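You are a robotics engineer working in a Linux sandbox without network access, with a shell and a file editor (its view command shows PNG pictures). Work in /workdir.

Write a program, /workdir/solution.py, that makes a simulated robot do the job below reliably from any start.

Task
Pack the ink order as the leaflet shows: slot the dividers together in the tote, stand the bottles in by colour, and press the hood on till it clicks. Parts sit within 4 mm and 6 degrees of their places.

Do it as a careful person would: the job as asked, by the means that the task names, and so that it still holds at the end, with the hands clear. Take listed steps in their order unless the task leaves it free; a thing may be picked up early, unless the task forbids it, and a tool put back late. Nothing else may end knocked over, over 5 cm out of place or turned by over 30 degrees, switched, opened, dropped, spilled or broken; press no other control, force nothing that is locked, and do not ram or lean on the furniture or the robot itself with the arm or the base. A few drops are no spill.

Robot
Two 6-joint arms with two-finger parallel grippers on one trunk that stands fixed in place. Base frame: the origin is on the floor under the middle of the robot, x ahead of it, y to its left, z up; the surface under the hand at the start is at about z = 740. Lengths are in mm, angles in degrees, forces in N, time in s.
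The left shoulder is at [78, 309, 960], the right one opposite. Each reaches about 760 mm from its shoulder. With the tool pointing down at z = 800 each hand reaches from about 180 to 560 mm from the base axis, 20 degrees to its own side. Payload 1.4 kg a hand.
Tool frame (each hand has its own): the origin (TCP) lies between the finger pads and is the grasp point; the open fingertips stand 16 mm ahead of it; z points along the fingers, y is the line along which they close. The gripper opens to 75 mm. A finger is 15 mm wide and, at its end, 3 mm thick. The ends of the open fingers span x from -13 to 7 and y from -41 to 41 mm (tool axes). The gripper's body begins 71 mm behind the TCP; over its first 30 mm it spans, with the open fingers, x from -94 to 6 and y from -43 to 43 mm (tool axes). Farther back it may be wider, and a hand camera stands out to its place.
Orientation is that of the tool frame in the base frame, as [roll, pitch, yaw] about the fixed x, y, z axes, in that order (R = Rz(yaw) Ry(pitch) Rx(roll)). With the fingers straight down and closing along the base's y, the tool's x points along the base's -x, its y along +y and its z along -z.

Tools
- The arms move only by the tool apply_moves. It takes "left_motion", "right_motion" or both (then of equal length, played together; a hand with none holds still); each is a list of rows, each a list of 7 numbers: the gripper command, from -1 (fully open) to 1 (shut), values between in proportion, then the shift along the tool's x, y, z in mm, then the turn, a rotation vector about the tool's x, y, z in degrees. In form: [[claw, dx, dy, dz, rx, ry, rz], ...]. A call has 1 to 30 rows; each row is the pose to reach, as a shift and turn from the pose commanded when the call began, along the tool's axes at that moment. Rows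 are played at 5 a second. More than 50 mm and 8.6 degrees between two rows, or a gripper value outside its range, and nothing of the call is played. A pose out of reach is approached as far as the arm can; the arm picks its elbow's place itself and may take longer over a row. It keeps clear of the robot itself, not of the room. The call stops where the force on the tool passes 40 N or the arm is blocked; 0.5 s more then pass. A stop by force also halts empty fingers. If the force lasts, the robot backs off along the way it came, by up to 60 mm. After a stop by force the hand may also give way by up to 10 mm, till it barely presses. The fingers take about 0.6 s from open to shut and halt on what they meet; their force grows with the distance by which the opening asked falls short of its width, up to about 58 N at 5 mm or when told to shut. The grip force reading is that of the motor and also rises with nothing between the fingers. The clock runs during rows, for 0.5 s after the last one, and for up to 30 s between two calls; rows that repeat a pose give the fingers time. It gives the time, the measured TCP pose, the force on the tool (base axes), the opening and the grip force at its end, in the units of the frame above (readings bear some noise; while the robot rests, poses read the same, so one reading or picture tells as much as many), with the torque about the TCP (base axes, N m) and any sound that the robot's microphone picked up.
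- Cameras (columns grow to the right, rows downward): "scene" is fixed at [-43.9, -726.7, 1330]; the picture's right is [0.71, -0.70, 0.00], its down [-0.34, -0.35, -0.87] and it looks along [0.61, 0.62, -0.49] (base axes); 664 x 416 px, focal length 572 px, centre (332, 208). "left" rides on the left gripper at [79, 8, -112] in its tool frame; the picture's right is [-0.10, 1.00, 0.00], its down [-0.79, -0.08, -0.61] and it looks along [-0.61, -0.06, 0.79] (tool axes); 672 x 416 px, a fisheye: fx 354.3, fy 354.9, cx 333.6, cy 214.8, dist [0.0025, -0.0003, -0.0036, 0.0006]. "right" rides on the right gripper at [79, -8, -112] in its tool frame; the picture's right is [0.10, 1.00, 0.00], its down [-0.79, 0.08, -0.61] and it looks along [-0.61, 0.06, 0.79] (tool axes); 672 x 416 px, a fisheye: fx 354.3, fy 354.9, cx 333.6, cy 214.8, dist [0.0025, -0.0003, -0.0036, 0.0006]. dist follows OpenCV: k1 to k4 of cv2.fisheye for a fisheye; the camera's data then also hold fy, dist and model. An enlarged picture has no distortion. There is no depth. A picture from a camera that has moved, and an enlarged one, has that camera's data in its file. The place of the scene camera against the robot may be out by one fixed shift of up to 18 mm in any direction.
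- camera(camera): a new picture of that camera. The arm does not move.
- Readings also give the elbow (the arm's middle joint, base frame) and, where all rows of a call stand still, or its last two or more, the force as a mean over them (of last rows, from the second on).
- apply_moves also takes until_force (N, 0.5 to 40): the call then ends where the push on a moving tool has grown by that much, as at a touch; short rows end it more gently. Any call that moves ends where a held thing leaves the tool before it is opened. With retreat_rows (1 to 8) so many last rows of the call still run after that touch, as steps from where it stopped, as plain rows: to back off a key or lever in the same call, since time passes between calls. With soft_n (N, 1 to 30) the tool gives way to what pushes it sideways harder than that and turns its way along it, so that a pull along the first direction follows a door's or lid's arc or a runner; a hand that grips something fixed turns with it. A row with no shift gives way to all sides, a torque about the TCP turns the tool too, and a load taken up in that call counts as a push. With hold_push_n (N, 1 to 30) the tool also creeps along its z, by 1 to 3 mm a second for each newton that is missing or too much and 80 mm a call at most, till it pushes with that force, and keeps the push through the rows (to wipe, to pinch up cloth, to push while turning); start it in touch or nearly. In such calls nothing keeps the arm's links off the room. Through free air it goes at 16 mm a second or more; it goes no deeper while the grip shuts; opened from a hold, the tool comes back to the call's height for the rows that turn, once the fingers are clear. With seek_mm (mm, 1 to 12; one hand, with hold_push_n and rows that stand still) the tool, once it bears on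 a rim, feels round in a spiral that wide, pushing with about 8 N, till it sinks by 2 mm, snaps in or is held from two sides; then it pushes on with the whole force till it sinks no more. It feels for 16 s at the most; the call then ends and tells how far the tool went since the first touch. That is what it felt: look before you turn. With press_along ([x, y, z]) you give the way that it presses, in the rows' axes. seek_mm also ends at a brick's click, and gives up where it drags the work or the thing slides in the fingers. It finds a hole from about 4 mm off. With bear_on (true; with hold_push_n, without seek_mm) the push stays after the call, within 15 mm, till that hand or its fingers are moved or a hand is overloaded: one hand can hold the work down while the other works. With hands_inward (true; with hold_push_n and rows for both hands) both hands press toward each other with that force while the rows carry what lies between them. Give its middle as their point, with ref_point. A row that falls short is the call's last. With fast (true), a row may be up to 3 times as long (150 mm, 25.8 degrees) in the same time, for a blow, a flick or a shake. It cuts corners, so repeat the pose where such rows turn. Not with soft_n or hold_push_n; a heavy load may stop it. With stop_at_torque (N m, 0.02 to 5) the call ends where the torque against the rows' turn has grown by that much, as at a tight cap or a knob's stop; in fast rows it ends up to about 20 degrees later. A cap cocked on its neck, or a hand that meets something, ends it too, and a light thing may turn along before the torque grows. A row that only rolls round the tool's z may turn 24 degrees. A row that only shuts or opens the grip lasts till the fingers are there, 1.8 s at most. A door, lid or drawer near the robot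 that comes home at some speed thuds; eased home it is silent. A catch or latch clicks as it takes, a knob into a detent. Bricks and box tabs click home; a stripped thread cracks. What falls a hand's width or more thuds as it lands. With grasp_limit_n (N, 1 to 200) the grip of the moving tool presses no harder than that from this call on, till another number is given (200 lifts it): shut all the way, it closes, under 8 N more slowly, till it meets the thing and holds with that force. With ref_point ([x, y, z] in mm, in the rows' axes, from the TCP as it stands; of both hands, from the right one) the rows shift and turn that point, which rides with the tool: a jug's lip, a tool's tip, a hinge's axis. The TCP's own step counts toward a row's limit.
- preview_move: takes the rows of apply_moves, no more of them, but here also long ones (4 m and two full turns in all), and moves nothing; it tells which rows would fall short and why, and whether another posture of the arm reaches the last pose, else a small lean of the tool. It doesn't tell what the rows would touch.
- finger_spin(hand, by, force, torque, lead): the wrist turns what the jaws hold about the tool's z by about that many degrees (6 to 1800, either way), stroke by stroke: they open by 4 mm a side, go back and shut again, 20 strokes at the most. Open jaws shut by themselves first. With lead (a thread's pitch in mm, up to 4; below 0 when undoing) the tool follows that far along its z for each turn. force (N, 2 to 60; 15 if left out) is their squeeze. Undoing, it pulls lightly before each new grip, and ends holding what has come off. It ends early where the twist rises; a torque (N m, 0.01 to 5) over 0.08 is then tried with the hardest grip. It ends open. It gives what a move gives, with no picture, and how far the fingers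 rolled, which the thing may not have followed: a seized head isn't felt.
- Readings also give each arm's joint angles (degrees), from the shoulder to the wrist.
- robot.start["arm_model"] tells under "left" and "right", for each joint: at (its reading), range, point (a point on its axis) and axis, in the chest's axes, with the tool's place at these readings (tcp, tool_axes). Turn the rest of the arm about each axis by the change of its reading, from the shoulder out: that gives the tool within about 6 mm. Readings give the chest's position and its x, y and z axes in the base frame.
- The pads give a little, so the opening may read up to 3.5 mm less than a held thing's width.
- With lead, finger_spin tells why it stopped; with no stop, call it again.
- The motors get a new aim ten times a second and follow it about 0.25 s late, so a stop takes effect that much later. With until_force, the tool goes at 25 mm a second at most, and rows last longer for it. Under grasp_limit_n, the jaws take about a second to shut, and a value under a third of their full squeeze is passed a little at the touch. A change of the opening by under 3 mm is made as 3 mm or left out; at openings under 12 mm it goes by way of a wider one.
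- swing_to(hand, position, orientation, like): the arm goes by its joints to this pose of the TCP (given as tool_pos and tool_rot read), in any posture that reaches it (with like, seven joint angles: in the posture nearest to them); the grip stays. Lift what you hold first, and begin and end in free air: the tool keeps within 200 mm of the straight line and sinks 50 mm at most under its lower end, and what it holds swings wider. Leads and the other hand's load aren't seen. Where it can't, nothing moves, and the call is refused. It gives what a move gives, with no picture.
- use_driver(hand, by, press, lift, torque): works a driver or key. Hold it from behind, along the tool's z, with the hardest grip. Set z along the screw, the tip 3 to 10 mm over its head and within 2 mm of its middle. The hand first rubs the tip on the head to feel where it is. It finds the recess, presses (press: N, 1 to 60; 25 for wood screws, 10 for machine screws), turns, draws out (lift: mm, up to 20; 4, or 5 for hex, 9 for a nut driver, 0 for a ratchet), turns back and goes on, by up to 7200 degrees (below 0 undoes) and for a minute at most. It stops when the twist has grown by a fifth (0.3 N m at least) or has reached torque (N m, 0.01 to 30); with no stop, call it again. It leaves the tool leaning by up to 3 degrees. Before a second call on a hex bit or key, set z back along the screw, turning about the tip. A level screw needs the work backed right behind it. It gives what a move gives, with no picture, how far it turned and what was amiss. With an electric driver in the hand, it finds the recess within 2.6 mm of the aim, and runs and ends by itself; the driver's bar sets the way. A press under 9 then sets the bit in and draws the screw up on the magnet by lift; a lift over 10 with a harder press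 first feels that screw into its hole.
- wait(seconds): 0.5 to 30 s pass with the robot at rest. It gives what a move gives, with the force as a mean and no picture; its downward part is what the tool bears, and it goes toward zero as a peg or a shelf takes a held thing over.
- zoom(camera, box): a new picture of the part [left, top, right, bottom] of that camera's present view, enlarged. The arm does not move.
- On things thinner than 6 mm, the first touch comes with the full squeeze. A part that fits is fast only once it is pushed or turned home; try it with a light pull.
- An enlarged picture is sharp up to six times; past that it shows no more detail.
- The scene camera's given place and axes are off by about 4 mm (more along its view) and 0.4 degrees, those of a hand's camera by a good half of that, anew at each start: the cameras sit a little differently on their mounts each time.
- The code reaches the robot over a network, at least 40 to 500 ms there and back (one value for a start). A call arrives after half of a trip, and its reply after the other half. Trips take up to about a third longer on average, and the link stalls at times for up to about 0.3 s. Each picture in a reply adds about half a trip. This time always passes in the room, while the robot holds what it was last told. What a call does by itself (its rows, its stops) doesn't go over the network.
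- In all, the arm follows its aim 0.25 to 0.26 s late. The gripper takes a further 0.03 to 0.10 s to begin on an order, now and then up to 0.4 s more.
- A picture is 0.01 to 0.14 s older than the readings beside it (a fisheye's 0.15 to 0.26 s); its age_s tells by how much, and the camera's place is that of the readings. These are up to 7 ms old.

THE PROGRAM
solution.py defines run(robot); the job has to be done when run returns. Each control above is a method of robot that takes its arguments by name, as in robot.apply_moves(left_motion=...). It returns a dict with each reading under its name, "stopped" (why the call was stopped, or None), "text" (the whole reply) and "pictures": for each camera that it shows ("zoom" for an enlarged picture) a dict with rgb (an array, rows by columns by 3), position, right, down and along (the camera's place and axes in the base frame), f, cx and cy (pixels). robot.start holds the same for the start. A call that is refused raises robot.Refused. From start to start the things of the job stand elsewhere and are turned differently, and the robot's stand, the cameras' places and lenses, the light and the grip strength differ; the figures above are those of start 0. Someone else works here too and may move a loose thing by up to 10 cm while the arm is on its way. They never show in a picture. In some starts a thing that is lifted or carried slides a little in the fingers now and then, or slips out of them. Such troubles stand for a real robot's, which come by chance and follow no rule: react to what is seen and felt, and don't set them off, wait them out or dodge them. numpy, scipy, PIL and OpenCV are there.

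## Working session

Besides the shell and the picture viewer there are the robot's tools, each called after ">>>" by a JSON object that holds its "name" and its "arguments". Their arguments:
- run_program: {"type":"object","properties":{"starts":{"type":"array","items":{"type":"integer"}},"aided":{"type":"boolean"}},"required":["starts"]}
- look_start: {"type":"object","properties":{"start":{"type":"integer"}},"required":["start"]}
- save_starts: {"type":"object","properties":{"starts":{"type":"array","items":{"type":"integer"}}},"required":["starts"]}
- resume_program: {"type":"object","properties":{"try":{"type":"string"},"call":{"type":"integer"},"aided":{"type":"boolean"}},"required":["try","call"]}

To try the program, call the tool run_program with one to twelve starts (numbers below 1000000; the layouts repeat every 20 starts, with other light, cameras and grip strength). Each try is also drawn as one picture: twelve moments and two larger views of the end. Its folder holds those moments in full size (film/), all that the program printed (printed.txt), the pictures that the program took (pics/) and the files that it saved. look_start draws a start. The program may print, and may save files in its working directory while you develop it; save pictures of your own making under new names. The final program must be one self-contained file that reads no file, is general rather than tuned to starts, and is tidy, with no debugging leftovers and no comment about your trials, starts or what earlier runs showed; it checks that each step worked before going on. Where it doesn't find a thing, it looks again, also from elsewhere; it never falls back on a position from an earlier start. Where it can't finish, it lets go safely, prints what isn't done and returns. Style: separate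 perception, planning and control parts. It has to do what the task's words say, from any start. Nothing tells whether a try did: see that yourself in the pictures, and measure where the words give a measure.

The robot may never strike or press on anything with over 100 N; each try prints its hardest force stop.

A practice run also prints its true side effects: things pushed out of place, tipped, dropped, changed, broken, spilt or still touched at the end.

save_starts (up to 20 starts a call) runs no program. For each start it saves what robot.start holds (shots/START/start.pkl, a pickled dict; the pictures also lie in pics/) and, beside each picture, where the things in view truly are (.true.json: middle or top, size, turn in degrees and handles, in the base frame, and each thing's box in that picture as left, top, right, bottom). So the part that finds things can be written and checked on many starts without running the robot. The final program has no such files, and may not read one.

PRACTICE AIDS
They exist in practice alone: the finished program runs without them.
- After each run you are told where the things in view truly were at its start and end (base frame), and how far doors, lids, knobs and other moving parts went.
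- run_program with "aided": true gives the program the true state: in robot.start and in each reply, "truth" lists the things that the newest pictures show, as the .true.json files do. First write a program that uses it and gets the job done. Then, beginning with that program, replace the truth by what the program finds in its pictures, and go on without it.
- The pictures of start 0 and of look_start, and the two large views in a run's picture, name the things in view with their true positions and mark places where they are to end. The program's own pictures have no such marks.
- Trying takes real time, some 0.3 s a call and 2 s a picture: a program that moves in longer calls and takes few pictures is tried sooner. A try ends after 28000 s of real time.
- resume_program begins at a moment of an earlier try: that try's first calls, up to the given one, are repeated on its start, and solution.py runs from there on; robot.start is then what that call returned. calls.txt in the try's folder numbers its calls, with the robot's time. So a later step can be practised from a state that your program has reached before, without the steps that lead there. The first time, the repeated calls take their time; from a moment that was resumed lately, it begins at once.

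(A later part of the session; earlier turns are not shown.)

View /workdir/tmp/m.png

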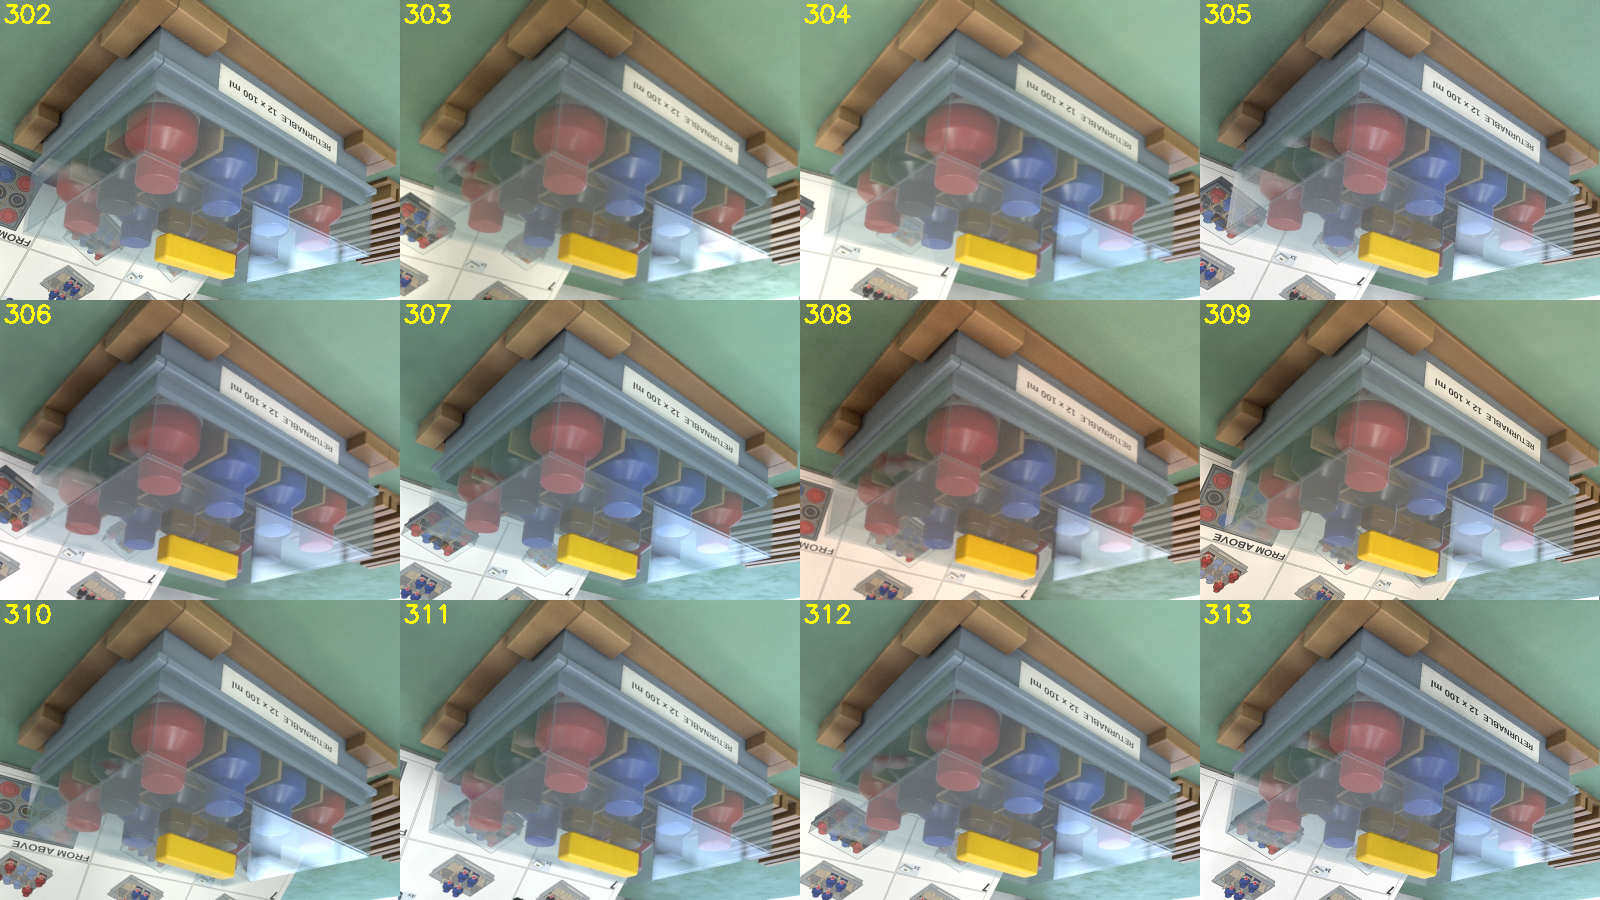

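View /workdir/runs/050_start312/film.png

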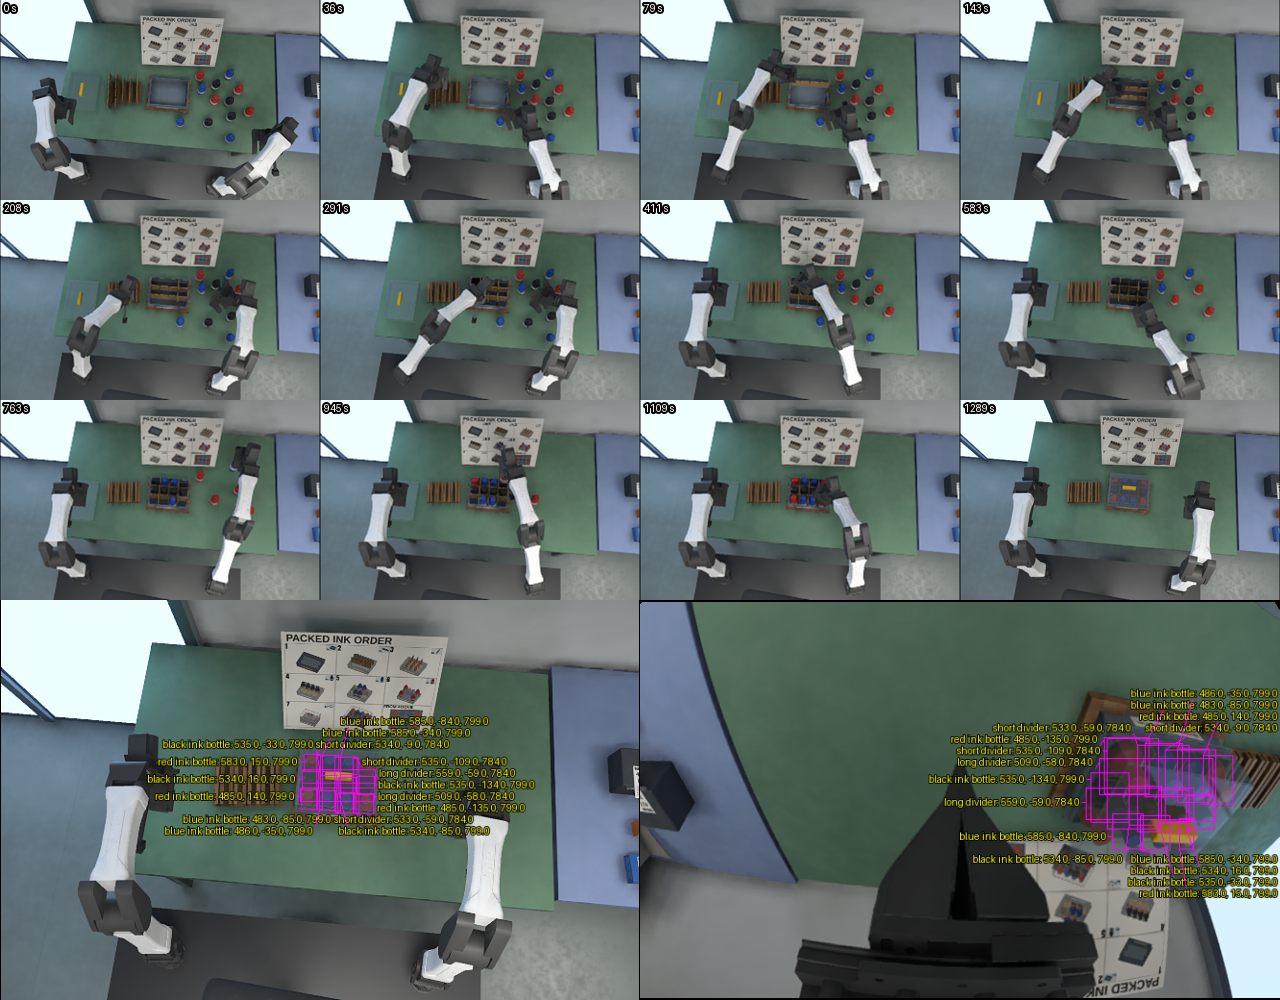

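```bash
cd /workdir && sed -n 1,560p solution.py
```

```text
import itertools
from dataclasses import dataclass, replace
from functools import partial

import cv2
import numpy as np
from scipy.ndimage import distance_transform_edt
from scipy.optimize import differential_evolution
from scipy.spatial import ConvexHull
from scipy.spatial.transform import Rotation

# =============================================================================
# Geometry.  Lengths are in mm, angles in degrees, poses are 4 x 4 matrices.
# =============================================================================

UP = np.array([0.0, 0.0, 1.0])


def turn(vector):
    """Rotation matrix of a rotation vector."""
    return cv2.Rodrigues(np.radians(np.asarray(vector, float)))[0]


def turn_of(matrix):
    """Rotation vector of a rotation matrix."""
    return Rotation.from_matrix(matrix[:3, :3]).as_rotvec(degrees=True)


def pose(position=(0, 0, 0), rotation=None):
    result = np.eye(4)
    result[:3, 3] = position
    if rotation is not None:
        result[:3, :3] = rotation
    return result


def upright(position, yaw=0.0):
    return pose(position, turn([0, 0, yaw]))


def lying(position, heading):
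    """A frame with its x axis up and its z axis level, along a heading."""
    return pose(position, turn([0, 0, heading + 180]) @ turn([0, -90, 0]))


def yaw_of(frame):
    return np.degrees(np.arctan2(frame[1, 0], frame[0, 0]))


def inverse(frame):
    return pose(-frame[:3, :3].T @ frame[:3, 3], frame[:3, :3].T)


def apply(frame, points):
    return np.asarray(points, float) @ frame[:3, :3].T + frame[:3, 3]


def nudge(frame, step):
    """The frame after a shift and a turn along its own axes."""
    return frame @ pose(step[:3], turn(step[3:]))


def offset(start, end):
    """The shift and turn, along the axes of start, that lead to end."""
    change = inverse(start) @ end
    return np.r_[change[:3, 3], turn_of(change)]


def shifted(frame, shift):
    return pose(shift) @ frame


def turned_about(frame, point, rotation_vector):
    return pose(point) @ pose(rotation=turn(rotation_vector)) @ pose(-np.asarray(point)) @ frame


def spread_about(point, doubts):
    """The covariance of a frame's shift and turn, from the doubts about those of one of its points."""
    slopes = np.eye(6)
    slopes[:3, 3:] = np.radians(np.cross(np.eye(3), point))
    return slopes @ np.diag(np.square(doubts)) @ slopes.T


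def slopes_of(function, size, step=1e-3):
    """The Jacobian at zero of a function of a vector."""
    here = function(np.zeros(size))
    return np.array([function(step * e) - here for e in np.eye(size)]).T / step


def nearest_rotation(columns):
    u, _, v = np.linalg.svd(np.array(columns, float).T)
    return u @ v


def unit(vectors):
    return vectors / (np.linalg.norm(vectors, axis=-1, keepdims=True) + 1e-12)


def angle_between(a, b):
    return np.degrees(np.arccos(np.clip(unit(a) @ unit(b), -1, 1)))


def wrap(angle, period=360.0):
    return (angle + period / 2) % period - period / 2


def tool_rotation(heading, lean):
    """Fingers down and closing level, leaning forward along the heading."""
    return turn([0, 0, heading]) @ turn([0, -lean, 0]) @ np.diag([-1.0, 1.0, -1.0])


def bounding_ball(points):
    middle = (points.min(0) + points.max(0)) / 2
    return middle, np.linalg.norm(points - middle, axis=1).max()


class Solid:
    """A convex piece of one material: its bounding planes and its edges."""

    def __init__(self, corners, material, edged=True):
        self.corners = np.array(corners, float)
        self.material = material
        hull = ConvexHull(self.corners)
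        self.planes = np.unique(hull.equations.round(5), axis=0)
        self.edges = []
        for face, others in enumerate(hull.neighbors if edged else []):
            for other in others[others > face]:
                if hull.equations[face, :3] @ hull.equations[other, :3] < 0.98:
                    ends = np.intersect1d(hull.simplices[face], hull.simplices[other])
                    self.edges.append(self.corners[ends])


def block(xs, ys, zs, material, edged=True):
    return Solid(list(itertools.product(xs, ys, zs)), material, edged)


class Body:
    """A rigid thing, made of convex solids."""

    def __init__(self, solids):
        self.solids = solids
        self.materials = np.array([solid.material for solid in solids])
        most = max(len(solid.planes) for solid in solids)
        self.planes = np.array([np.resize(s.planes, (most, 4)) for s in solids], np.float32)
        self.corners = np.vstack([solid.corners for solid in solids])
        self.middle, self.radius = bounding_ball(self.corners)

    def outline(self, eye, spacing):
        """Points along the edges, with the edges' directions."""
        points, directions = [np.zeros((0, 3))], [np.zeros((0, 3))]
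        for start, end in (edge for solid in self.solids for edge in solid.edges):
            length = np.linalg.norm(end - start)
            if length > 2.5:
                count = int(np.ceil(length / spacing))
                points.append(start + np.outer((np.arange(count) + 0.5) / count, end - start))
                directions.append(np.tile((end - start) / length, (count, 1)))
        return np.vstack(points), np.vstack(directions)

    def hit(self, eye, rays):
        """Distance, material and face normal where unit rays first meet the body."""
        distance = np.full(len(rays), np.inf)
        material = np.zeros(len(rays), int)
        normal = np.zeros((len(rays), 3))
        to_middle = self.middle - eye
        ahead = np.maximum(rays @ to_middle, 0)
        near = np.flatnonzero(to_middle @ to_middle - ahead ** 2 < self.radius ** 2)
        if len(near):
            height = self.planes[..., :3] @ eye.astype(np.float32) + self.planes[..., 3]
            slope = self.planes[..., :3] @ rays[near].T.astype(np.float32) + np.float32(1e-9)
            crossing = -height[..., None] / slope
            entries = np.where(slope < 0, crossing, np.float32(-np.inf))
            entry = entries.max(1)
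            leave = np.where(slope > 0, crossing, np.float32(np.inf)).min(1)
            entry[(entry > leave) | (entry < 0)] = np.inf
            first, index = entry.argmin(0), np.arange(len(near))
            distance[near] = entry[first, index]
            material[near] = self.materials[first]
            normal[near] = self.planes[first, entries[first, :, index].argmax(1), :3]
        return distance, material, normal

    def clearance(self, points):
        """A lower bound on each point's distance from the body; negative inside."""
        heights = self.planes[..., :3] @ points.T.astype(np.float32) + self.planes[..., 3:]
        return heights.max(1).min(0)


class RoundBody(Body):
    """A body turned about its z axis, from bands (r0, z0, r1, z1, material)."""

    def __init__(self, bands, sides=24):
        self.bands = bands
        angles = np.linspace(0, 2 * np.pi, sides, endpoint=False)
        ring = np.c_[np.cos(angles), np.sin(angles)]
        super().__init__([
            Solid([[*(r * p), z] for r, z in ((r0, z0), (r1, z1)) for p in ring], material, False)
            for r0, z0, r1, z1, material in bands])

    def outline(self, eye, spacing):
        points, directions = [], []
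        for r, z in {end for band in self.bands for end in (band[:2], band[2:4])}:
            angles = np.linspace(0, 2 * np.pi, int(2 * np.pi * r / spacing), endpoint=False)
            points.append(np.c_[r * np.cos(angles), r * np.sin(angles), np.full(len(angles), z)])
            directions.append(np.c_[-np.sin(angles), np.cos(angles), 0 * angles])
        for r0, z0, r1, z1, _ in self.bands:
            grazing = (r0 + (r1 - r0) / (z1 - z0) * (eye[2] - z0)) / (np.hypot(*eye[:2]) + 1e-9)
            count = int(np.ceil((z1 - z0) / spacing))
            for side in (-1, 1) if abs(grazing) < 1 else ():
                angle = np.arctan2(eye[1], eye[0]) + side * np.arccos(grazing)
                start, end = (np.array([r * np.cos(angle), r * np.sin(angle), z])
                              for r, z in ((r0, z0), (r1, z1)))
                points.append(start + np.outer((np.arange(count) + 0.5) / count, end - start))
                directions.append(np.tile(unit(end - start), (count, 1)))
        return np.vstack(points), np.vstack(directions)


class RoundedBlock(Body):
    """A block with rounded edges, which show only in its silhouette, and solids fixed to it."""

    def __init__(self, centre, half_sizes, rounding, material, solids=()):
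        self.centre, self.rounding = np.array(centre), rounding
        inner = np.subtract(half_sizes, rounding)
        self.core = Body([block(*np.transpose([centre - inner, centre + inner]), material)])
        ball = unit(np.array(list(itertools.product((-1, 0, 1), repeat=3)), float))
        corners = (self.core.corners[:, None] + rounding * ball).reshape(-1, 3)
        super().__init__([Solid(corners, material, False), *solids])

    def outline(self, eye, spacing):
        points, directions = self.core.outline(eye, spacing / 2)
        outward = (points - self.centre) * (np.abs(directions) < 0.5)
        normals = unit(np.cross(directions, points - eye))
        normals *= np.sign(np.sum(normals * outward, 1, keepdims=True))
        grazed = np.all(normals * outward >= -1e-6, 1)
        rounded = (points + self.rounding * normals)[grazed], directions[grazed]
        return [np.vstack(parts) for parts in zip(rounded, super().outline(eye, spacing))]


class Group:
    """Several (body, pose) pairs that are seen as one body."""

    def __init__(self, parts):
        self.parts = parts
        self.corners = np.vstack([apply(frame, body.corners) for body, frame in parts])
        self.middle, self.radius = bounding_ball(self.corners)

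    def outline(self, eye, spacing):
        lines = [(frame, *body.outline(apply(inverse(frame), eye), spacing)) for body, frame in self.parts]
        return (np.vstack([apply(frame, points) for frame, points, _ in lines]),
                np.vstack([directions @ frame[:3, :3].T for frame, _, directions in lines]))

    def hit(self, eye, rays):
        return trace([(body, shifted(frame, -eye)) for body, frame in self.parts], rays)[:3]


def trace(placed, rays):
    """What rays from the origin meet among (body, pose) pairs: distance, material, normal and index."""
    distance = np.full(len(rays), 1e5)
    material, owner = np.full(len(rays), OTHER), np.full(len(rays), -1)
    normal = np.zeros((len(rays), 3))
    for index, (body, frame) in enumerate(placed):
        found = body.hit(inverse(frame)[:3, 3], rays @ frame[:3, :3])
        nearer = found[0] < distance
        distance[nearer], material[nearer], owner[nearer] = found[0][nearer], found[1][nearer], index
        normal[nearer] = found[2][nearer] @ frame[:3, :3].T
    return distance, material, normal, owner


# =============================================================================
# The shapes of the things and of the hand.
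# =============================================================================

OTHER, HAND, PLASTIC, WOOD, CARD, LABEL, BLACK, BLUE, RED, YELLOW, PLAIN, GLASS = range(12)

TABLE = 740.0
TOTE_INSIDE, TOTE_OUTSIDE = (74.5, 99.5), (77.55, 102.55)   # half sizes; its y axis is the long one
TOTE_FLOOR, TOTE_RIM, TOTE_FLANGE = 7.6, 61.9, 49.2
PITCH = 50.0                    # from cell to cell
LONG, SHORT, DIVIDER_HEIGHT = 197.0, 147.0, 72.0
DIVIDER_TOP = TOTE_FLOOR + DIVIDER_HEIGHT
RACK_FLOOR, RACK_PITCH, RACK_BARS = 6.0, 38.0, 24.0
BOTTLE_RADIUS, BOTTLE_HEIGHT, CAP_RADIUS = 21.5, 102.0, 13.0
HOOD_SIZE = (105.5, 80.5, 67.5)     # half length, half width, height
HANDLE_SIZE, HANDLE_CENTRE = (34.8, 8.0, 12.8), (0, 0, 80.8)    # half sizes
CAP_CENTRE = (0, 0, BOTTLE_HEIGHT - 9)
BOTTLE_WEIGHT, HOOD_WEIGHT = 1.15, 2.0
FULL_OPENING = 75.0
# Sections of a finger in the tool frame: z, x from, x to, thickness.
FINGER = np.array([(16, -8.9, 4.9, 2.9), (0, -19.6, 5.6, 4.4), (-30, -55, 5.5, 14.2), (-58, -95, 6, 23)])
FINGERTIP = np.array([1.0, 0.0, 16.0])     # where the shut fingers bear when they press


def tote_body():
    """The tote, over the origin on the table."""
    (a, b), wall = TOTE_INSIDE, TOTE_OUTSIDE[0] - TOTE_INSIDE[0]
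    solids = [block((-a - wall, a + wall), (-b - wall, b + wall), (4.5, TOTE_FLOOR), PLASTIC),
              block((-a - wall - 0.2, -a - wall), (-60.1, 60.1), (13.5, 37.5), LABEL)]
    section = [(0, TOTE_FLOOR), (wall, TOTE_FLOOR), (wall, 58.85), (0.8, TOTE_RIM), (0, TOTE_RIM)]
    rib = [(2, TOTE_FLOOR), (5.25, TOTE_FLOOR), (5.25, 61.1), (4.95, 61.1), (2, 55.8)]
    flange = (TOTE_FLANGE - 4.6, TOTE_FLANGE)
    for s in (-1, 1):
        solids += [
            Solid([(s * (a + d), e * (b + d), z) for d, z in section for e in (-1, 1)], PLASTIC),
            Solid([(e * (a + d), s * (b + d), z) for d, z in section for e in (-1, 1)], PLASTIC),
            block((s * (a + wall), s * (a + 9)), (-b - wall, b + wall), flange, PLASTIC),
            block((-a - 9, a + 9), (s * (b + wall), s * (b + 9)), flange, PLASTIC)]
        for e in (-1, 1):
            solids += [Solid([(e * PITCH / 2 + k * d, s * y, z) for d, z in rib for y in (b, b - 6)],
                             PLASTIC) for k in (-1, 1)]
    return Body(solids)


def nest_body():
    """The wooden nest, in which the tote has about a millimetre of play."""
    solids = [block((-94.35, 94.35), (-119.3, 119.3), (0, 4.5), WOOD)]
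    for e, s in itertools.product((-1, 1), repeat=2):
        solids += [block((e * 94.35, e * 78.85), (s * 103.8, s * 69.7), (4.5, 17.2), WOOD),
                   block((e * 94.35, e * 44.75), (s * 119.3, s * 103.8), (4.5, 17.2), WOOD)]
    return Body(solids)


def divider_body(length):
    """A divider along x, standing on the origin: long with slots up, short with slots down."""
    slots = (-PITCH, 0, PITCH) if length == LONG else (-PITCH / 2, PITCH / 2)
    cuts, root, top = [-length / 2, *slots, length / 2], 35.3, DIVIDER_HEIGHT

    def flank(x, side):
        if x not in slots:
            return [(x, root), (x, top)]
        return [(x + 2 * side, root), (x + 2 * side, top - 6.2), (x + 5 * side, top)]

    faces = [[(x, z) for x in (cuts[0], cuts[-1]) for z in (0, root)]]
    faces += [flank(left, 1) + flank(right, -1) for left, right in zip(cuts, cuts[1:])]
    return Body([Solid([(x, y, z if length == LONG else top - z) for x, z in face for y in (-1.5, 1.5)],
                       CARD) for face in faces])


def rack_body():
    """The empty rack, standing on the origin; its grooves run along x."""
    solids = [block((-61, 61), (-95, 95), (0, RACK_FLOOR), WOOD)]
    solids += [block((-60, 60), (y + 2 * s, y + 12 * s), (RACK_FLOOR, RACK_BARS), WOOD)
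               for y in RACK_PITCH * np.arange(-2, 3) for s in (-1, 1)]
    return Body(solids)


def bottle_body(colour):
    """A bottle as it looks: rounded corners and gloss take a little off its upper part."""
    return RoundBody([(21.5, 0.3, 21.5, 24.6, PLAIN), (21.75, 24.6, 21.75, 49.6, LABEL),
                      (21.2, 49.6, 20.8, 68, colour), (20.8, 68, 9.2, 82, colour),
                      (12.6, 82, 11.7, 101.9, colour)])


def hood_body(walls):
    """The hood along x, standing on the origin, or its handle alone."""
    a, b, top = HOOD_SIZE
    return RoundedBlock(HANDLE_CENTRE, HANDLE_SIZE, 3.3, YELLOW,
                        [block((-a, a), (-b, b), (0, top), GLASS)] * walls)


def hand_body(opening, margin=0.0):
    """Fingers, body and wrist in the tool frame, grown by a margin."""
    half, m = opening / 2, margin
    wide = max(43, half + 24) + m
    sections = (FINGER + [[m, 0, 0, 0], [0] * 4, [0] * 4, [0] * 4]).tolist()
    solids = [block((-95 - m, 7 + m), (-wide, wide), (-92, -56 + m), HAND, False),
              block((-86, -14 + m), (-30 - m, 30 + m), (-200, -92), HAND, False)]
    for s in (-1, 1):
        solids += [Solid([(x, s * y, z) for z, x0, x1, thick in pair
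                          for x in (x0 - m, x1 + m) for y in (half - m, half + thick + m)], HAND, False)
                   for pair in zip(sections, sections[1:])]
    return Body(solids)


def open_fingers_body():
    """The fully open fingers as the hand's own camera sees them; only their silhouette shows in every light."""
    inner, solids = 37.9, []
    sections = [(16, -8.0, 5.0, 40.5), (-12.4, -28.5, 5.9, 44.8), (-36, -43.9, 5.6, 55.0)]     # z, x from, x to, y
    for s in (-1, 1):
        solids += [Solid([(x, s * y, z) for z, x0, x1, outer in pair for x in (x0, x1) for y in (inner, outer)],
                         PLAIN, False) for pair in zip(sections, sections[1:])]
        line = np.array([*((x1, s * outer, z) for z, _, x1, outer in sections[::-1]), (5.0, s * inner, 16),
                         *((x0, s * inner, z) for z, x0, _, _ in sections)])
        solids[-1].edges = list(zip(line, line[1:]))
    return Body(solids)


def hand_probes(opening):
    """Points on the fingers, and on the rest of the hand, for telling what it would touch."""
    half, wide = opening / 2, max(43, opening / 2 + 24)
    fingers = [(x, s * y, z) for z in (16, 8, 0, -8, -18, -30, -44) for s in (-1, 1)
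               for x0, x1, thick in [[np.interp(-z, -FINGER[:, 0], FINGER[:, k]) for k in (1, 2, 3)]]
               for x in np.linspace(x0, x1, 3) for y in (half, half + thick)]
    rest = [(x, y, z) for x in (-95, -60, -25, 7) for y in np.linspace(-wide, wide, 5) for z in (-58, -92)]
    rest += list(itertools.product((73, 88, 102), (-20, 0, 20), (-137, -123, -109)))
    rest += [(x, 0, -123) for x in (15, 35, 55)]
    rest += [(-44 + 38 * np.cos(a), 38 * np.sin(a), z) for a in np.arange(6) * np.pi / 3
             for z in (-130, -180, -240)]
    return np.array(fingers), np.array(rest, float)


TOTE, NEST, RACK, OPEN_FINGERS = tote_body(), nest_body(), rack_body(), open_fingers_body()
DIVIDERS = {length: divider_body(length) for length in (LONG, SHORT)}
BOTTLES = {colour: bottle_body(colour) for colour in (BLACK, BLUE, RED)}
COLOUR_NAMES = {BLACK: "black", BLUE: "blue", RED: "red"}
BOTTLE_TOP = np.array([(r * np.cos(a), r * np.sin(a), z) for a in np.arange(8) * np.pi / 4
                       for r, z in ((10, BOTTLE_HEIGHT), (18, 71))])
BOTTLE_FLANKS = np.array([(0, s * y, z) for s in (-1, 0, 1)
                          for y, z in ((18, 4), (18, 25), (18, 45), (18, 66), (10, 84), (10, 99))])
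CELLS = {BLACK: [(0, y * PITCH, TOTE_FLOOR) for y in (-1.5, -0.5, 0.5, 1.5)],
         BLUE: [(x * PITCH, y * PITCH, TOTE_FLOOR) for x in (-1, 1) for y in (-0.5, 0.5)],
         RED: [(x * PITCH, y * PITCH, TOTE_FLOOR) for x in (-1, 1) for y in (-1.5, 1.5)]}
ALL_CELLS = list(itertools.chain(*CELLS.values()))
DIVIDER_SEATS = ([(upright([x, 0, TOTE_FLOOR], -90), LONG) for x in (PITCH / 2, -PITCH / 2)]
                 + [(upright([0, y, TOTE_FLOOR]), SHORT) for y in (-PITCH, 0, PITCH)])
RACK_LENGTHS = (SHORT, SHORT, SHORT, LONG, LONG)
RACK_PLACES = [pose([0, RACK_PITCH * (i - 2), RACK_FLOOR]) for i in range(5)]
HOOD, HANDLE = hood_body(walls=True), hood_body(walls=False)
HOOD_SEAT = upright([0, 0, TOTE_FLANGE], -90)
BOTTLE_HULL = RoundBody([(23, 0, 23, 74, OTHER), (14.5, 74, 14.5, BOTTLE_HEIGHT, OTHER)], sides=8)
TOTE_HULL = Body(
    [block((-95, 95), (-120, 120), (0, 18), OTHER)]
    + [block((74.5 * s, 83.5 * s), (-108.5, 108.5), (0, TOTE_RIM), OTHER) for s in (-1, 1)]
    + [block((-83.5, 83.5), (93.5 * s, 108.5 * s), (0, TOTE_RIM), OTHER) for s in (-1, 1)])
RACK_HULL = Body([block((-61, 61), (-95, 95), (0, RACK_BARS), OTHER)])
TRUNK_HULL = Body([block((-200, 160), (-405, 405), (0, 852), OTHER), block((-200, 90), (-405, 405), (0, 960), OTHER)])
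# The leaflet stands like a tent, with the origin in the middle of its front foot.
LEAFLET = Body([Solid([(x, y, z) for x, z in ((0, 0), (106, 262), (190, 0)) for y in (-210, 210)], LABEL)])
LEAFLET_HULL = Body([Solid([(x, y, z) for x, z in ((-8, 0), (98, 270), (260, 0), (260, 270))
                            for y in (-218, 218)], OTHER)])


# =============================================================================
# The arms' kinematics.
# =============================================================================

class Linkage:
    """One arm: a swivel, three parallel joints, a sideways wrist joint and a roll."""

    def __init__(self, start, side):
        model = start["arm_model"][side]
        used = np.linalg.norm(model["axis"], axis=1) > 0.5
        self.at, self.limits = np.array(model["at"])[used], np.array(model["range"])[used]
        self.points = np.array(model["point"])[used] + start["chest position"]
        self.axes = unit(np.array(model["axis"])[used])
        self.tool = pose(np.add(model["tcp"], start["chest position"]), nearest_rotation(model["tool_axes"]))
        _, shoulder, elbow, pitch, swing, roll = self.points
        wrist = roll + self.axes[5] * ((swing - roll) @ self.axes[5])
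        self.wrist = apply(inverse(self.tool), wrist)
        self.lengths = np.linalg.norm(np.diff([shoulder, elbow, pitch, wrist], axis=0), axis=1)
        angles = self._angles(self.tool)[0]
        self.signs = np.sign(wrap(self._angles(self.forward(self.at + 1)[0])[0] - angles))
        self.zero = self.at - self.signs * angles

    def forward(self, joints):
        """The tool's pose, and each joint's point and axis."""
        frame, points, axes = np.eye(4), [], []
        for point, axis, change in zip(self.points, self.axes, joints - self.at):
            points.append(apply(frame, point))
            axes.append(frame[:3, :3] @ axis)
            rotation = turn(axis * change)
            frame = frame @ pose(point - rotation @ point, rotation)
        return frame @ self.tool, np.array(points), np.array(axes)

    def _angles(self, tools):
        upper, lower, hand = self.lengths
        x, z = tools[..., :3, 0], tools[..., :3, 2]
        wrist = tools[..., :3, :3] @ self.wrist + tools[..., :3, 3]
        out = unit((wrist - self.points[0]) * [1, 1, 0])
        left = np.cross(UP, out)
        link = unit(z - left * np.sum(z * left, -1, keepdims=True))
        span = wrist - hand * link - self.points[1, 2] * UP - self.points[0] * [1, 1, 0]
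        ahead = np.sum(span * out, -1) - np.hypot(*(self.points[1] - self.points[0])[:2])
        far = np.hypot(ahead, span[..., 2])
        bend = np.arccos(np.clip((far ** 2 - upper ** 2 - lower ** 2) / (2 * upper * lower), -1, 1))
        shoulder = np.arctan2(ahead, span[..., 2]) - np.arctan2(lower * np.sin(bend),
                                                                upper + lower * np.cos(bend))
        pitch = np.pi / 2 - np.arctan2(link[..., 2], np.sum(link * out, -1))
        across = np.cross(link, left)
        angles = [np.arctan2(out[..., 1], out[..., 0]), shoulder, bend, pitch - shoulder - bend,
                  np.arcsin(np.sum(z * left, -1)),
                  np.arctan2(np.sum(np.cross(x, across) * z, -1), -np.sum(x * across, -1))]
        return np.degrees(np.stack(angles, -1)), upper + lower - far

    def solve(self, tools):
        """The joint angles for tool poses, and the reach that is left, in mm."""
        angles, slack = self._angles(np.asarray(tools))
        return wrap(self.signs * angles + self.zero), slack

    def room(self, joints):
        """The degrees left to the nearest joint limit, or to a nearly straight elbow."""
        to_limit = np.minimum(joints - self.limits[:, 0], self.limits[:, 1] - joints).min(-1)
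        return np.minimum(2 * (to_limit - 1.5), joints[..., 2] - self.zero[2] - 19)


# =============================================================================
# Perception, part 1: pictures, colours, and fitting shapes to their edges.
# =============================================================================

# For each material the range of log(red / green) and log(blue / green).
HUES = {
    PLASTIC: ((-0.36, 0.04), (0.00, 0.36)),
    WOOD: ((0.02, 0.75), (-0.80, -0.15)),
    CARD: ((-0.05, 0.55), (-0.85, -0.15)),
    LABEL: ((-0.20, 0.20), (-0.22, 0.18)),
    BLACK: ((-0.28, 0.22), (-0.25, 0.28)),
    BLUE: ((-1.50, -0.15), (0.42, 1.60)),
    RED: ((0.70, 3.00), (-0.50, 0.60)),
    YELLOW: ((0.00, 0.45), (-3.00, -0.80)),
}
RIM_HUES = {**HUES, YELLOW: ((0.00, 0.45), (-3.00, -0.20))}     # gloss pales a face that is seen edge-on


def likeness(rgb, material, hues=HUES):
    """How well colours agree with a material, from 0 to 1."""
    if material not in hues:
        return np.ones(rgb.shape[:-1], np.float32)
    logs = np.log(rgb + np.float32(6))
    miss = 0
    for channel, (low, high) in zip((0, 2), hues[material]):
        hue = logs[..., channel] - logs[..., 1]
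        miss = miss + (hue - np.clip(hue, low, high)) ** 2
    return np.exp(-miss / np.float32(2 * 0.06 ** 2))


class View:
    """A picture with its camera.  Points are given in the camera's frame."""

    def __init__(self, picture):
        self.rgb = picture["rgb"].astype(np.float32)
        axes = nearest_rotation([picture[name] for name in ("right", "down", "along")])
        self.camera = pose(picture["position"], axes)
        self.focal = np.array([picture["f"], picture.get("fy", picture["f"])])
        self.centre = np.array([picture["cx"], picture["cy"]]) - 0.5
        self.fisheye = picture.get("model") == "fisheye"
        self.distortion = np.array(picture["dist"] if self.fisheye else np.zeros(4), float)
        self.size = np.array(self.rgb.shape[1::-1])
        self._likeness = {}

    def _bend(self, angle):
        return 1 + sum(k * angle ** (2 * i + 2) for i, k in enumerate(self.distortion))

    def project(self, points):
        points = np.asarray(points, float)
        if not self.fisheye:
            return points[..., :2] / np.maximum(points[..., 2:], 1e-3) * self.focal + self.centre
        angle = np.arctan2(np.linalg.norm(points[..., :2], axis=-1, keepdims=True), points[..., 2:])
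        return unit(points[..., :2]) * angle * self._bend(angle) * self.focal + self.centre

    def rays(self, pixels):
        flat = (np.asarray(pixels, float) - self.centre) / self.focal
        if not self.fisheye:
            return unit(np.concatenate([flat, np.ones_like(flat[..., :1])], -1))
        bent = np.linalg.norm(flat, axis=-1, keepdims=True)
        angle = bent / self._bend(bent)
        return np.concatenate([unit(flat) * np.sin(angle), np.cos(angle)], -1)

    def contains(self, pixels, border=0):
        return np.all((pixels >= border) & (pixels <= self.size - 1 - border), axis=-1)

    def sample(self, pixels):
        """Colours at an array of (rows, columns, 2) pixel places."""
        return cv2.remap(self.rgb, pixels.astype(np.float32), None, cv2.INTER_LINEAR,
```

```bash
cd /workdir && cat src/70_job.py | sed -n 1,420p
```

```text
# =============================================================================
# Control: the job, step by step.
# =============================================================================

# Places for the left hand, as position, heading and lean; the right one takes their mirror images.
# These are relative to the tote's foot:
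TOTE_VIEWS = [([-65, 115, 240], -20, 20), ([-120, 60, 250], -15, 25), ([-70, 190, 250], -45, 30)]
RACK_VIEWS = [([-55, 260, 240], 0, 20), ([-110, 330, 250], -10, 20), ([-100, 200, 250], 20, 25)]
WATCH = {LONG: ([-160, 130, 200], -35, 45), SHORT: ([-70, 225, 235], -60, 50)}
HOOD_WATCH = [([-160, 130, 250], -35, 45), ([-70, 225, 250], -60, 50)]
# and these are in the base frame:
PARKED = ([370, 340, 990], 0, 10)
ASIDE = ([330, 480, 1000], 20, 10)
HOOD_VIEWS = [([480, 450, 980], 15, 20), ([380, 430, 1000], 10, 12), ([440, 300, 1000], 0, 18),
              ([400, 520, 1000], 30, 15)]
BOTTLE_VIEWS = [([410, 340, 1000], 0, 14), ([520, 340, 985], 0, 22), ([440, 450, 1000], -25, 20),
                ([440, 200, 1000], 15, 20), ([310, 320, 1000], 0, 5), ([400, 450, 1000], 30, 15),
                ([340, 120, 1000], -25, 10)]
HOVER = 6.0             # the height over a gate from which a thing is aimed
CLEAR = TABLE + 125     # the height over which nothing stands
ATTEMPTS = 20


class Job:
    def __init__(self, robot):
        calibration = Calibration({side: Linkage(robot.start, side) for side in ("left", "right")})
        self.hands = self.left, self.right = [Hand(robot, side, calibration) for side in ("left", "right")]
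        self.left.partner, self.right.partner = self.right, self.left
        self.scene = Scene(calibration, {"left": self.left, "right": self.right})
        self.tote = self.scene.tote
        self.setbacks = 0           # how often the present step has failed
        self.plan = None            # the transfer that it last took in hand

    # ---- moving about ----

    def travel(self, hand, tool, pivot=(0, 0, 0)):
        hand.reset_aim()
        joints, _ = within_reach(hand, tool, apply(tool, pivot))
        if joints is None:
            raise Failure(f"the {hand.side} hand cannot reach there")
        if np.abs(joints - hand.joints).max() > 2 and hand.follow(free_path(self.scene, hand, joints)):
            raise Failure(f"the {hand.side} hand met something on its way")

    def stand(self, hand, place, origin=(0, 0, 0)):
        (x, y, z), heading, lean = place
        side = 1 if hand is self.left else -1
        self.travel(hand, pose(np.add(origin, [x, side * y, z]), tool_rotation(side * heading, lean)))

    def stand_by_tote(self, hand, place):
        self.stand(hand, place, self.tote.frame[:3, 3])

    def rise(self, hand, height, pivot=(0, 0, 0)):
        if hand.follow(straight_path(hand, shifted(hand.frame, height * UP), pivot=pivot)):
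            raise Failure(f"the {hand.side} hand was held back")

    def get_clear(self, hand):
        """Lift a hand, with what it holds, over everything."""
        points = apply(hand.frame, np.vstack(hand_probes(hand.opening)))
        if hand.load:
            points = np.vstack([points, apply(hand.load.frame, hand.load.hull.corners)])
        if points[:, 2].min() < CLEAR:
            self.rise(hand, CLEAR + 10 - points[:, 2].min())

    def steer(self, hand, locate, goal, tolerances, rounds):
        """Creep until the tool is at goal(), which locate() brings up to date.  Tells whether it is."""
        for attempt in range(rounds + 1):
            locate()

            def miss(joints):
                return offset(goal(), hand.tool_at(joints)) / tolerances

            if np.abs(miss(hand.joints)).max() <= 1:
                return True
            if attempt == rounds or not hand.creep(miss):
                return False

    # ---- gripping ----

    def poise(self, plan, distance):
        plan.thing.move_to(plan.source, plan.thing.holder)
        plan.hand.claw = 1 - 2 * plan.opening / FULL_OPENING
        self.travel(plan.hand, plan.poised(distance))

    def grasp(self, plan):
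        hand, thing = plan.hand, plan.thing
        hand.set_opening(0)
        if not max(thing.width - 3.5, 1) < hand.opening < thing.width + 1.5:
            hand.set_opening(plan.opening)
            self.scene.misses.append(plan.poised(0))
            if thing.colour in BOTTLES:
                self.scene.forget(thing)
            raise Failure(f"the fingers did not close on the {thing.name}")
        if thing.home is None:
            thing.home = thing.frame
        thing.move_to(thing.frame, hand)
        hand.load, hand.gripped, self.plan = thing, thing.place, plan
        hand.trail.unsettle(0.15)

    def release(self, hand, opening, holder):
        hand.load.move_to(hand.load.frame, holder)
        hand.load = None
        hand.set_opening(opening)
        hand.trail.unsettle(0.15)

    def set_down(self, hand, goal):
        """Set the load down, and lift the hand clear."""
        load = hand.load
        tool = goal @ inverse(load.place)
        self.travel(hand, shifted(tool, 30 * UP), load.place[:3, 3])
        self.see_held(hand)
        tool = goal @ inverse(load.place)
        hand.follow(straight_path(hand, shifted(tool, 20 * UP), shifted(tool, -5 * UP), step=3.0), touching=True)
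        self.release(hand, load.width + 14, None)
        load.move_to(shifted(load.frame, (goal[2, 3] - load.frame[2, 3]) * UP))
        self.get_clear(hand)

    def let_go(self):
        """Set down what the hands hold."""
        for hand in self.hands:
            if hand.load:
                self.stand(hand.partner, PARKED)
                self.set_down(hand, plan_set_down(self.scene, hand))

    # ---- putting things in their places ----

    def height_over(self, thing, gate):
        return apply(thing.frame, gate.key)[2] - apply(self.tote.frame @ gate.goal, gate.key)[2]

    def enter(self, hand, locate, gate):
        """Lower the load through a gate.  Tells whether it went in.

        Only the shoulder moves on the way in, so the place where the load will cross the
        gate's level is known beforehand; the other joints set that place while it hovers.
        """
        load, patience, pushes = hand.load, 0, 0
        for _ in range(24):
            rider, target = load.place @ pose(gate.key), self.tote.frame @ gate.goal @ pose(gate.key)
            level, height = target[2, 3], self.height_over(load, gate)

            def miss(joints):
                errors = offset(target, hand.tool_at(hand.lowered(joints, rider, level)) @ rider)
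                errors[2] = (hand.tool_at(joints) @ rider)[2, 3] - level - HOVER
                return errors / gate.tolerances

            def lower(to):
                hand.step(hand.lowered(hand.joints, rider, level + to) - hand.joints, touching=height < 2 or to < 0)

            aligned = np.abs(np.delete(miss(hand.joints), 2)).max() <= 1 + 0.1 * patience
            if height < gate.passed + gate.slack * (pushes >= 2) and (pushes or aligned or height < -2):
                return True
            if pushes >= 4:     # it rests on something that was not foreseen
                return False
            if height < 2 and (pushes >= 2 or not pushes and not aligned):
                lower(HOVER + 2)
                patience, pushes = 0 if pushes else patience + 1, 0
            elif (height < 2 or aligned and height < 3 * HOVER or patience >= 6
                  or not hand.creep(miss, touching=gate.passed > 0)):
                lower(gate.aim)
                pushes += 1
            else:
                patience, pushes = patience + 1, 0
            locate()
        return False

    def feel_through(self, hand, locate, gate):
        """Lead the load along a gate's way; the soft wrist lets it slide along what it meets."""
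        tools = [self.tote.frame @ frame @ inverse(hand.load.place) for frame in gate.way]
        hand.follow(straight_path(hand, *tools, step=2.5), touching=True)
        locate()
        return self.height_over(hand.load, gate) < gate.passed

    def hover(self, hand, gate, height):
        """Carry the load to some height over a gate."""
        self.travel(hand, shifted(self.tote.frame @ gate.goal, height * UP) @ inverse(hand.load.place),
                    apply(hand.load.place, gate.key))

    def insert(self, hand, locate, *routes):
        """Pass the load through the gates of a route; where one is missed, begin anew by the next route."""
        routes = (5 * routes)[:5]
        for gates, following in zip(routes, routes[1:]):
            locate()
            if all((self.feel_through if gate.way else self.enter)(hand, locate, gate) for gate in gates):
                return
            starts = [shifted(self.tote.frame @ route[0].goal, 2 * HOVER * UP) for route in (gates, following)]
            hand.follow(straight_path(hand, *(np.array(starts) @ inverse(hand.load.place))), touching=True)
        raise Failure(f"the {hand.load.name} did not go in")

    def sink(self, hand, goal, level_at, end_at):
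        """Take the load down in line with a pose, from one height over it to another."""
        frame = self.tote.frame @ goal
        level_at = min(level_at, hand.load.frame[2, 3] - frame[2, 3])
        tools = [shifted(frame, height * UP) @ inverse(hand.load.place) for height in (level_at, end_at)]
        hand.follow(straight_path(hand, *tools, step=4.0), touching=True)

    def seated(self, frame, seat):
        errors = offset(self.tote.frame @ seat, frame)
        return np.abs(errors[:2]).max() < 4 and errors[2] < 2 and np.abs(errors[3:5]).max() < 3.5

    def bear_down(self, posts, most):
        """Press with the fingertips of (hand, pose) pairs, by turns and up to a force each.  Tells of a click."""
        for hand, tool in posts:
            hand.follow(straight_path(hand, shifted(tool, -4 * UP), step=3.0), touching=True)
            hand.heard = ""
        clicked = False
        for force, (hand, tool) in itertools.product(np.arange(6, most + 1, 4), posts):
            sunk = (apply(hand.frame, FINGERTIP) - apply(tool, FINGERTIP)) * UP
            stopped = hand.push(hand.joints_for(shifted(tool, sunk))[0], force)
            clicked = "snap" in hand.heard or "click" in hand.heard
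            if clicked or stopped:
                break
        for hand, _ in posts:
            hand.push(hand.joints, 0)
        for hand, _ in posts:
            self.rise(hand, 45)
        return clicked

    # ---- finding things ----

    def look_for(self, name, hand, find, places, origin=(0, 0, 0)):
        for place in places:
            self.stand(hand, place, origin)
            if find(hand, hand.look()):
                return
        raise Failure(f"the {name} was not found")

    def survey(self):
        """Find the tote with each hand's camera, and then the other things."""
        def find_tote(hand, view):
            self.scene.fix_on_fingers(hand, view)
            found = self.scene.fix_on_tote(hand, view, 0.48)
            if found and not self.scene.leaflet.sightings:
                self.scene.find_leaflet(hand, view)
            return found

        self.look_for("tote", self.right, find_tote, TOTE_VIEWS, self.tote.frame[:3, 3])
        self.survey_bottles(self.right)
        self.stand_by_tote(self.right, WATCH[LONG])
        self.scene.fix_on_tote(self.right, self.right.look())
        self.look_for("tote", self.left, find_tote, TOTE_VIEWS, self.tote.frame[:3, 3])
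        self.look_for("rack", self.left, self.scene.find_rack, RACK_VIEWS, self.tote.frame[:3, 3])
        self.look_for("hood", self.left, self.scene.find_hood, HOOD_VIEWS)

    def survey_bottles(self, hand):
        """Look over a hand's side of the table until as many bottles of each colour are known as there are cells."""
        for place in BOTTLE_VIEWS:
            self.stand(hand, place)
            view = hand.look()
            self.scene.fix_on_tote(hand, view)
            self.scene.find_bottles(hand, view, toppled=self.setbacks > 0)
            if self.scene.all_found():
                return

    def inspect_cells(self):
        """Look into the tote, from several sides if a bottle is missing."""
        self.stand(self.left, PARKED)
        for place in TOTE_VIEWS:
            self.stand_by_tote(self.right, place)
            view = self.right.look()
            if self.scene.fix_on_tote(self.right, view):
                self.scene.find_packed(self.right, view)
                if not self.scene.missing_colours():
                    return

    def watch(self, watcher, thing, guesses=None):
        """Measure a thing against the tote, both in one picture."""
        points = np.vstack([apply(t.frame, t.body.corners) for t in (self.tote, thing)])
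        for own in ([3, 3, 3, 1.5, 1.5, 1.5], [8, 8, 8, 5, 5, 3]):
            view = watcher.look(points)
            if self.scene.fix_on_tote(watcher, view, loose=thing) and self.scene.measure(
                    watcher, view, thing, own, 0.25, guesses, 0 if guesses else 4):
                return thing.frame
        raise Failure(f"the {thing.name} could not be seen at the tote")

    def see_held(self, hand):
        """Measure the tote, and a held bottle, in the hand's own picture."""
        view = hand.look()
        self.scene.fix_on_tote(hand, view)
        if hand.load.colour in BOTTLES:
            self.scene.measure_held(hand, view)

    # ---- dividers ----

    def take_divider(self, plan):
        hand, scene = plan.hand, self.scene

        def locate():
            if not scene.measure(hand, hand.look(), plan.thing.holder or plan.thing, [2, 2, 1, 0.3, 0.3, 1], 0.3):
                raise Failure(f"the {plan.thing.name} is not where it was")

        self.poise(plan, 55)
        self.steer(hand, locate, partial(plan.poised, 34), [4, 2, 4, 2, 2, 2], 3)
        self.steer(hand, locate, partial(plan.poised, 0), [2.5, 1.5, 2.5, 1.2, 1.5, 1.2], 3)
        self.grasp(plan)
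        self.rise(hand, 35)

    def set_divider(self, plan, seat, length):
        hand, watcher, divider = plan.hand, plan.hand.partner, plan.thing
        _, _, height, roll, _, _ = offset(self.tote.frame @ seat, plan.goal)
        gates, locate = divider_gates(seat, length, roll), partial(self.watch, watcher, divider)
        self.hover(hand, gates[0], 3 * HOVER)
        self.see_held(hand)
        self.stand_by_tote(watcher, WATCH[length])
        self.insert(hand, locate, gates)
        goal = shifted(seat, height * UP)
        for overshoot in (3, 7, 12) if height < 40 else ():
            self.sink(hand, goal, TOTE_RIM - TOTE_FLOOR - 20 - height, -overshoot)
            if self.seated(locate(), goal):
                break
        if abs(roll) > 5:
            self.right_up(hand, seat)
        else:
            self.release(hand, DIVIDER_OPENING, self.tote)
        self.rise(hand, max(45 - height, 30))

    def right_up(self, hand, seat):
        """Let a leaning divider go, and push it upright with the finger that it leans on."""
        across = (self.tote.frame @ seat)[:3, 1]
        gap = across @ ((self.tote.frame @ seat)[:3, 3] - hand.frame[:3, 3])
        self.release(hand, 12, self.tote)
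        beyond = shifted(hand.frame, (gap + 4.5 * np.sign(gap)) * across)
        hand.follow(straight_path(hand, beyond, step=2.0), touching=True)

    def in_guides(self, seat):
        """The poses in which a divider may stand or stick over its seat."""
        return [shifted(self.tote.frame @ seat, height * UP) for height in range(0, 50, 9)]

    def settle(self, divider, watcher, seat, length):
        """See that a divider stands on the tote's floor; push it down if neither hand sees it there."""
        for _ in range(4):
            for hand in (watcher, watcher.partner):
                self.stand_by_tote(hand, WATCH[length])
                if self.seated(self.watch(hand, divider, self.in_guides(seat) + [divider.frame]), seat):
                    divider.place = seat
                    return
                self.stand(hand, PARKED)
            raised = np.sign(divider.frame[2, 0]) * (abs(divider.frame[2, 0]) > 0.03)
            along = 68 * raised or (20 if length == LONG else 0)
            hand, tool = plan_press(self.scene, self.hands, apply(divider.frame, [along, 0, DIVIDER_HEIGHT]))
            hand.claw = 1.0
            self.travel(hand, shifted(tool, 25 * UP))
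            self.steer(hand, lambda: self.scene.fix_on_tote(hand, hand.look()), lambda: shifted(tool, 6 * UP),
                       [1.5, 1.5, 3, 3, 3, 3], 4)
            self.bear_down([(hand, tool)], 10)
            self.stand(watcher.partner, PARKED)
        raise Failure(f"the {divider.name} does not stand on the tote's floor")

    def trace_divider(self, divider, seat, length):
        """Look for a divider that has slipped: in its guides, where both hands must see it, and in the rack."""
        def seen(hand, place, guesses):
            self.stand(hand.partner, PARKED)
            self.stand_by_tote(hand, place)
            view = hand.look()
            self.scene.fix_on_tote(hand, view)
            return self.scene.measure(hand, view, divider, [3, 3, 4, 3, 3, 2], 0.52, guesses, 0)

        if all(seen(hand, WATCH[length], self.in_guides(seat)) for hand in self.hands):
            divider.move_to(divider.frame, self.tote)
        elif seen(self.left, RACK_VIEWS[self.setbacks % len(RACK_VIEWS)], [self.plan.source]):
            divider.move_to(self.plan.source, self.scene.rack)
        else:
            raise Failure(f"the {divider.name} is neither in its guides nor in the rack")
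        self.scene.add(divider)

    def fetch_divider(self, seat, length):
        scene = self.scene
        if self.setbacks:
            self.stand(self.right, PARKED)
            self.look_for("rack", self.left, scene.find_rack, RACK_VIEWS, self.tote.frame[:3, 3])
        waiting = [d for d in scene.dividers if d.holder is scene.rack and d.body is DIVIDERS[length]]
        plan = plan_divider(scene, waiting, seat, length)
        if plan.hand is None:
            raise Failure("no way was found to put a divider in")
        if plan.hand is self.right:
            self.stand(self.left, ASIDE)
        else:
            self.stand_by_tote(self.right, WATCH[length])
        self.take_divider(plan)

    def pack_divider(self, seat, length):
        if self.plan and self.plan.thing.holder is None:
            self.trace_divider(self.plan.thing, seat, length)
        if not self.plan or self.plan.thing.holder is self.scene.rack:
            self.fetch_divider(seat, length)
        plan = self.plan
        if (self.tote.frame @ seat)[:3, 0] @ plan.goal[:3, 0] < 0:
            seat = seat @ upright([0, 0, 0], 180)
        if plan.hand.load:
            self.set_divider(plan, seat, length)
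        self.settle(plan.thing, plan.hand.partner, seat, length)

    # ---- bottles ----

    def take_bottle(self, plan):
        hand, bottle, scene = plan.hand, plan.thing, self.scene
        bottle.width = 2 * (BOTTLE_RADIUS if plan.opening == WIDE_OPENING else CAP_RADIUS)

        def locate(strict=True):
            view = hand.look()
            if bottle.holder is self.tote:
                scene.fix_on_tote(hand, view)
            elif scene.measure(hand, view, bottle, [1, 4, 4, 3, 0.3, 0.1] if is_lying(bottle.frame)
                               else [3, 3, 1, 0.3, 0.3, 0.1], 0.35):
                plan.keep_turn(plan.grip[:3, 3])
            elif strict:
                scene.forget(bottle)
                raise Failure(f"the {bottle.name} is not where it was")

        self.stand(hand.partner, PARKED)
        if is_lying(bottle.frame):      # take aim from over the standing ones, and go straight down between them
            self.poise(plan, 120)
            self.steer(hand, partial(locate, strict=False), partial(plan.poised, 115), [9, 9, 12, 4, 4, 4], 2)
            hand.follow(straight_path(hand, plan.poised(100), plan.poised(45)))
        else:
            self.poise(plan, 45)
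        self.steer(hand, locate, partial(plan.poised, 40), [9, 9, 12, 4, 4, 4], 2)
        hand.follow(straight_path(hand, plan.poised(28), plan.poised(0)))
        self.steer(hand, partial(locate, strict=False), partial(plan.poised, 0), [3, 2.5, 2.5, 2, 2.5, 4], 3)
        self.grasp(plan)
```

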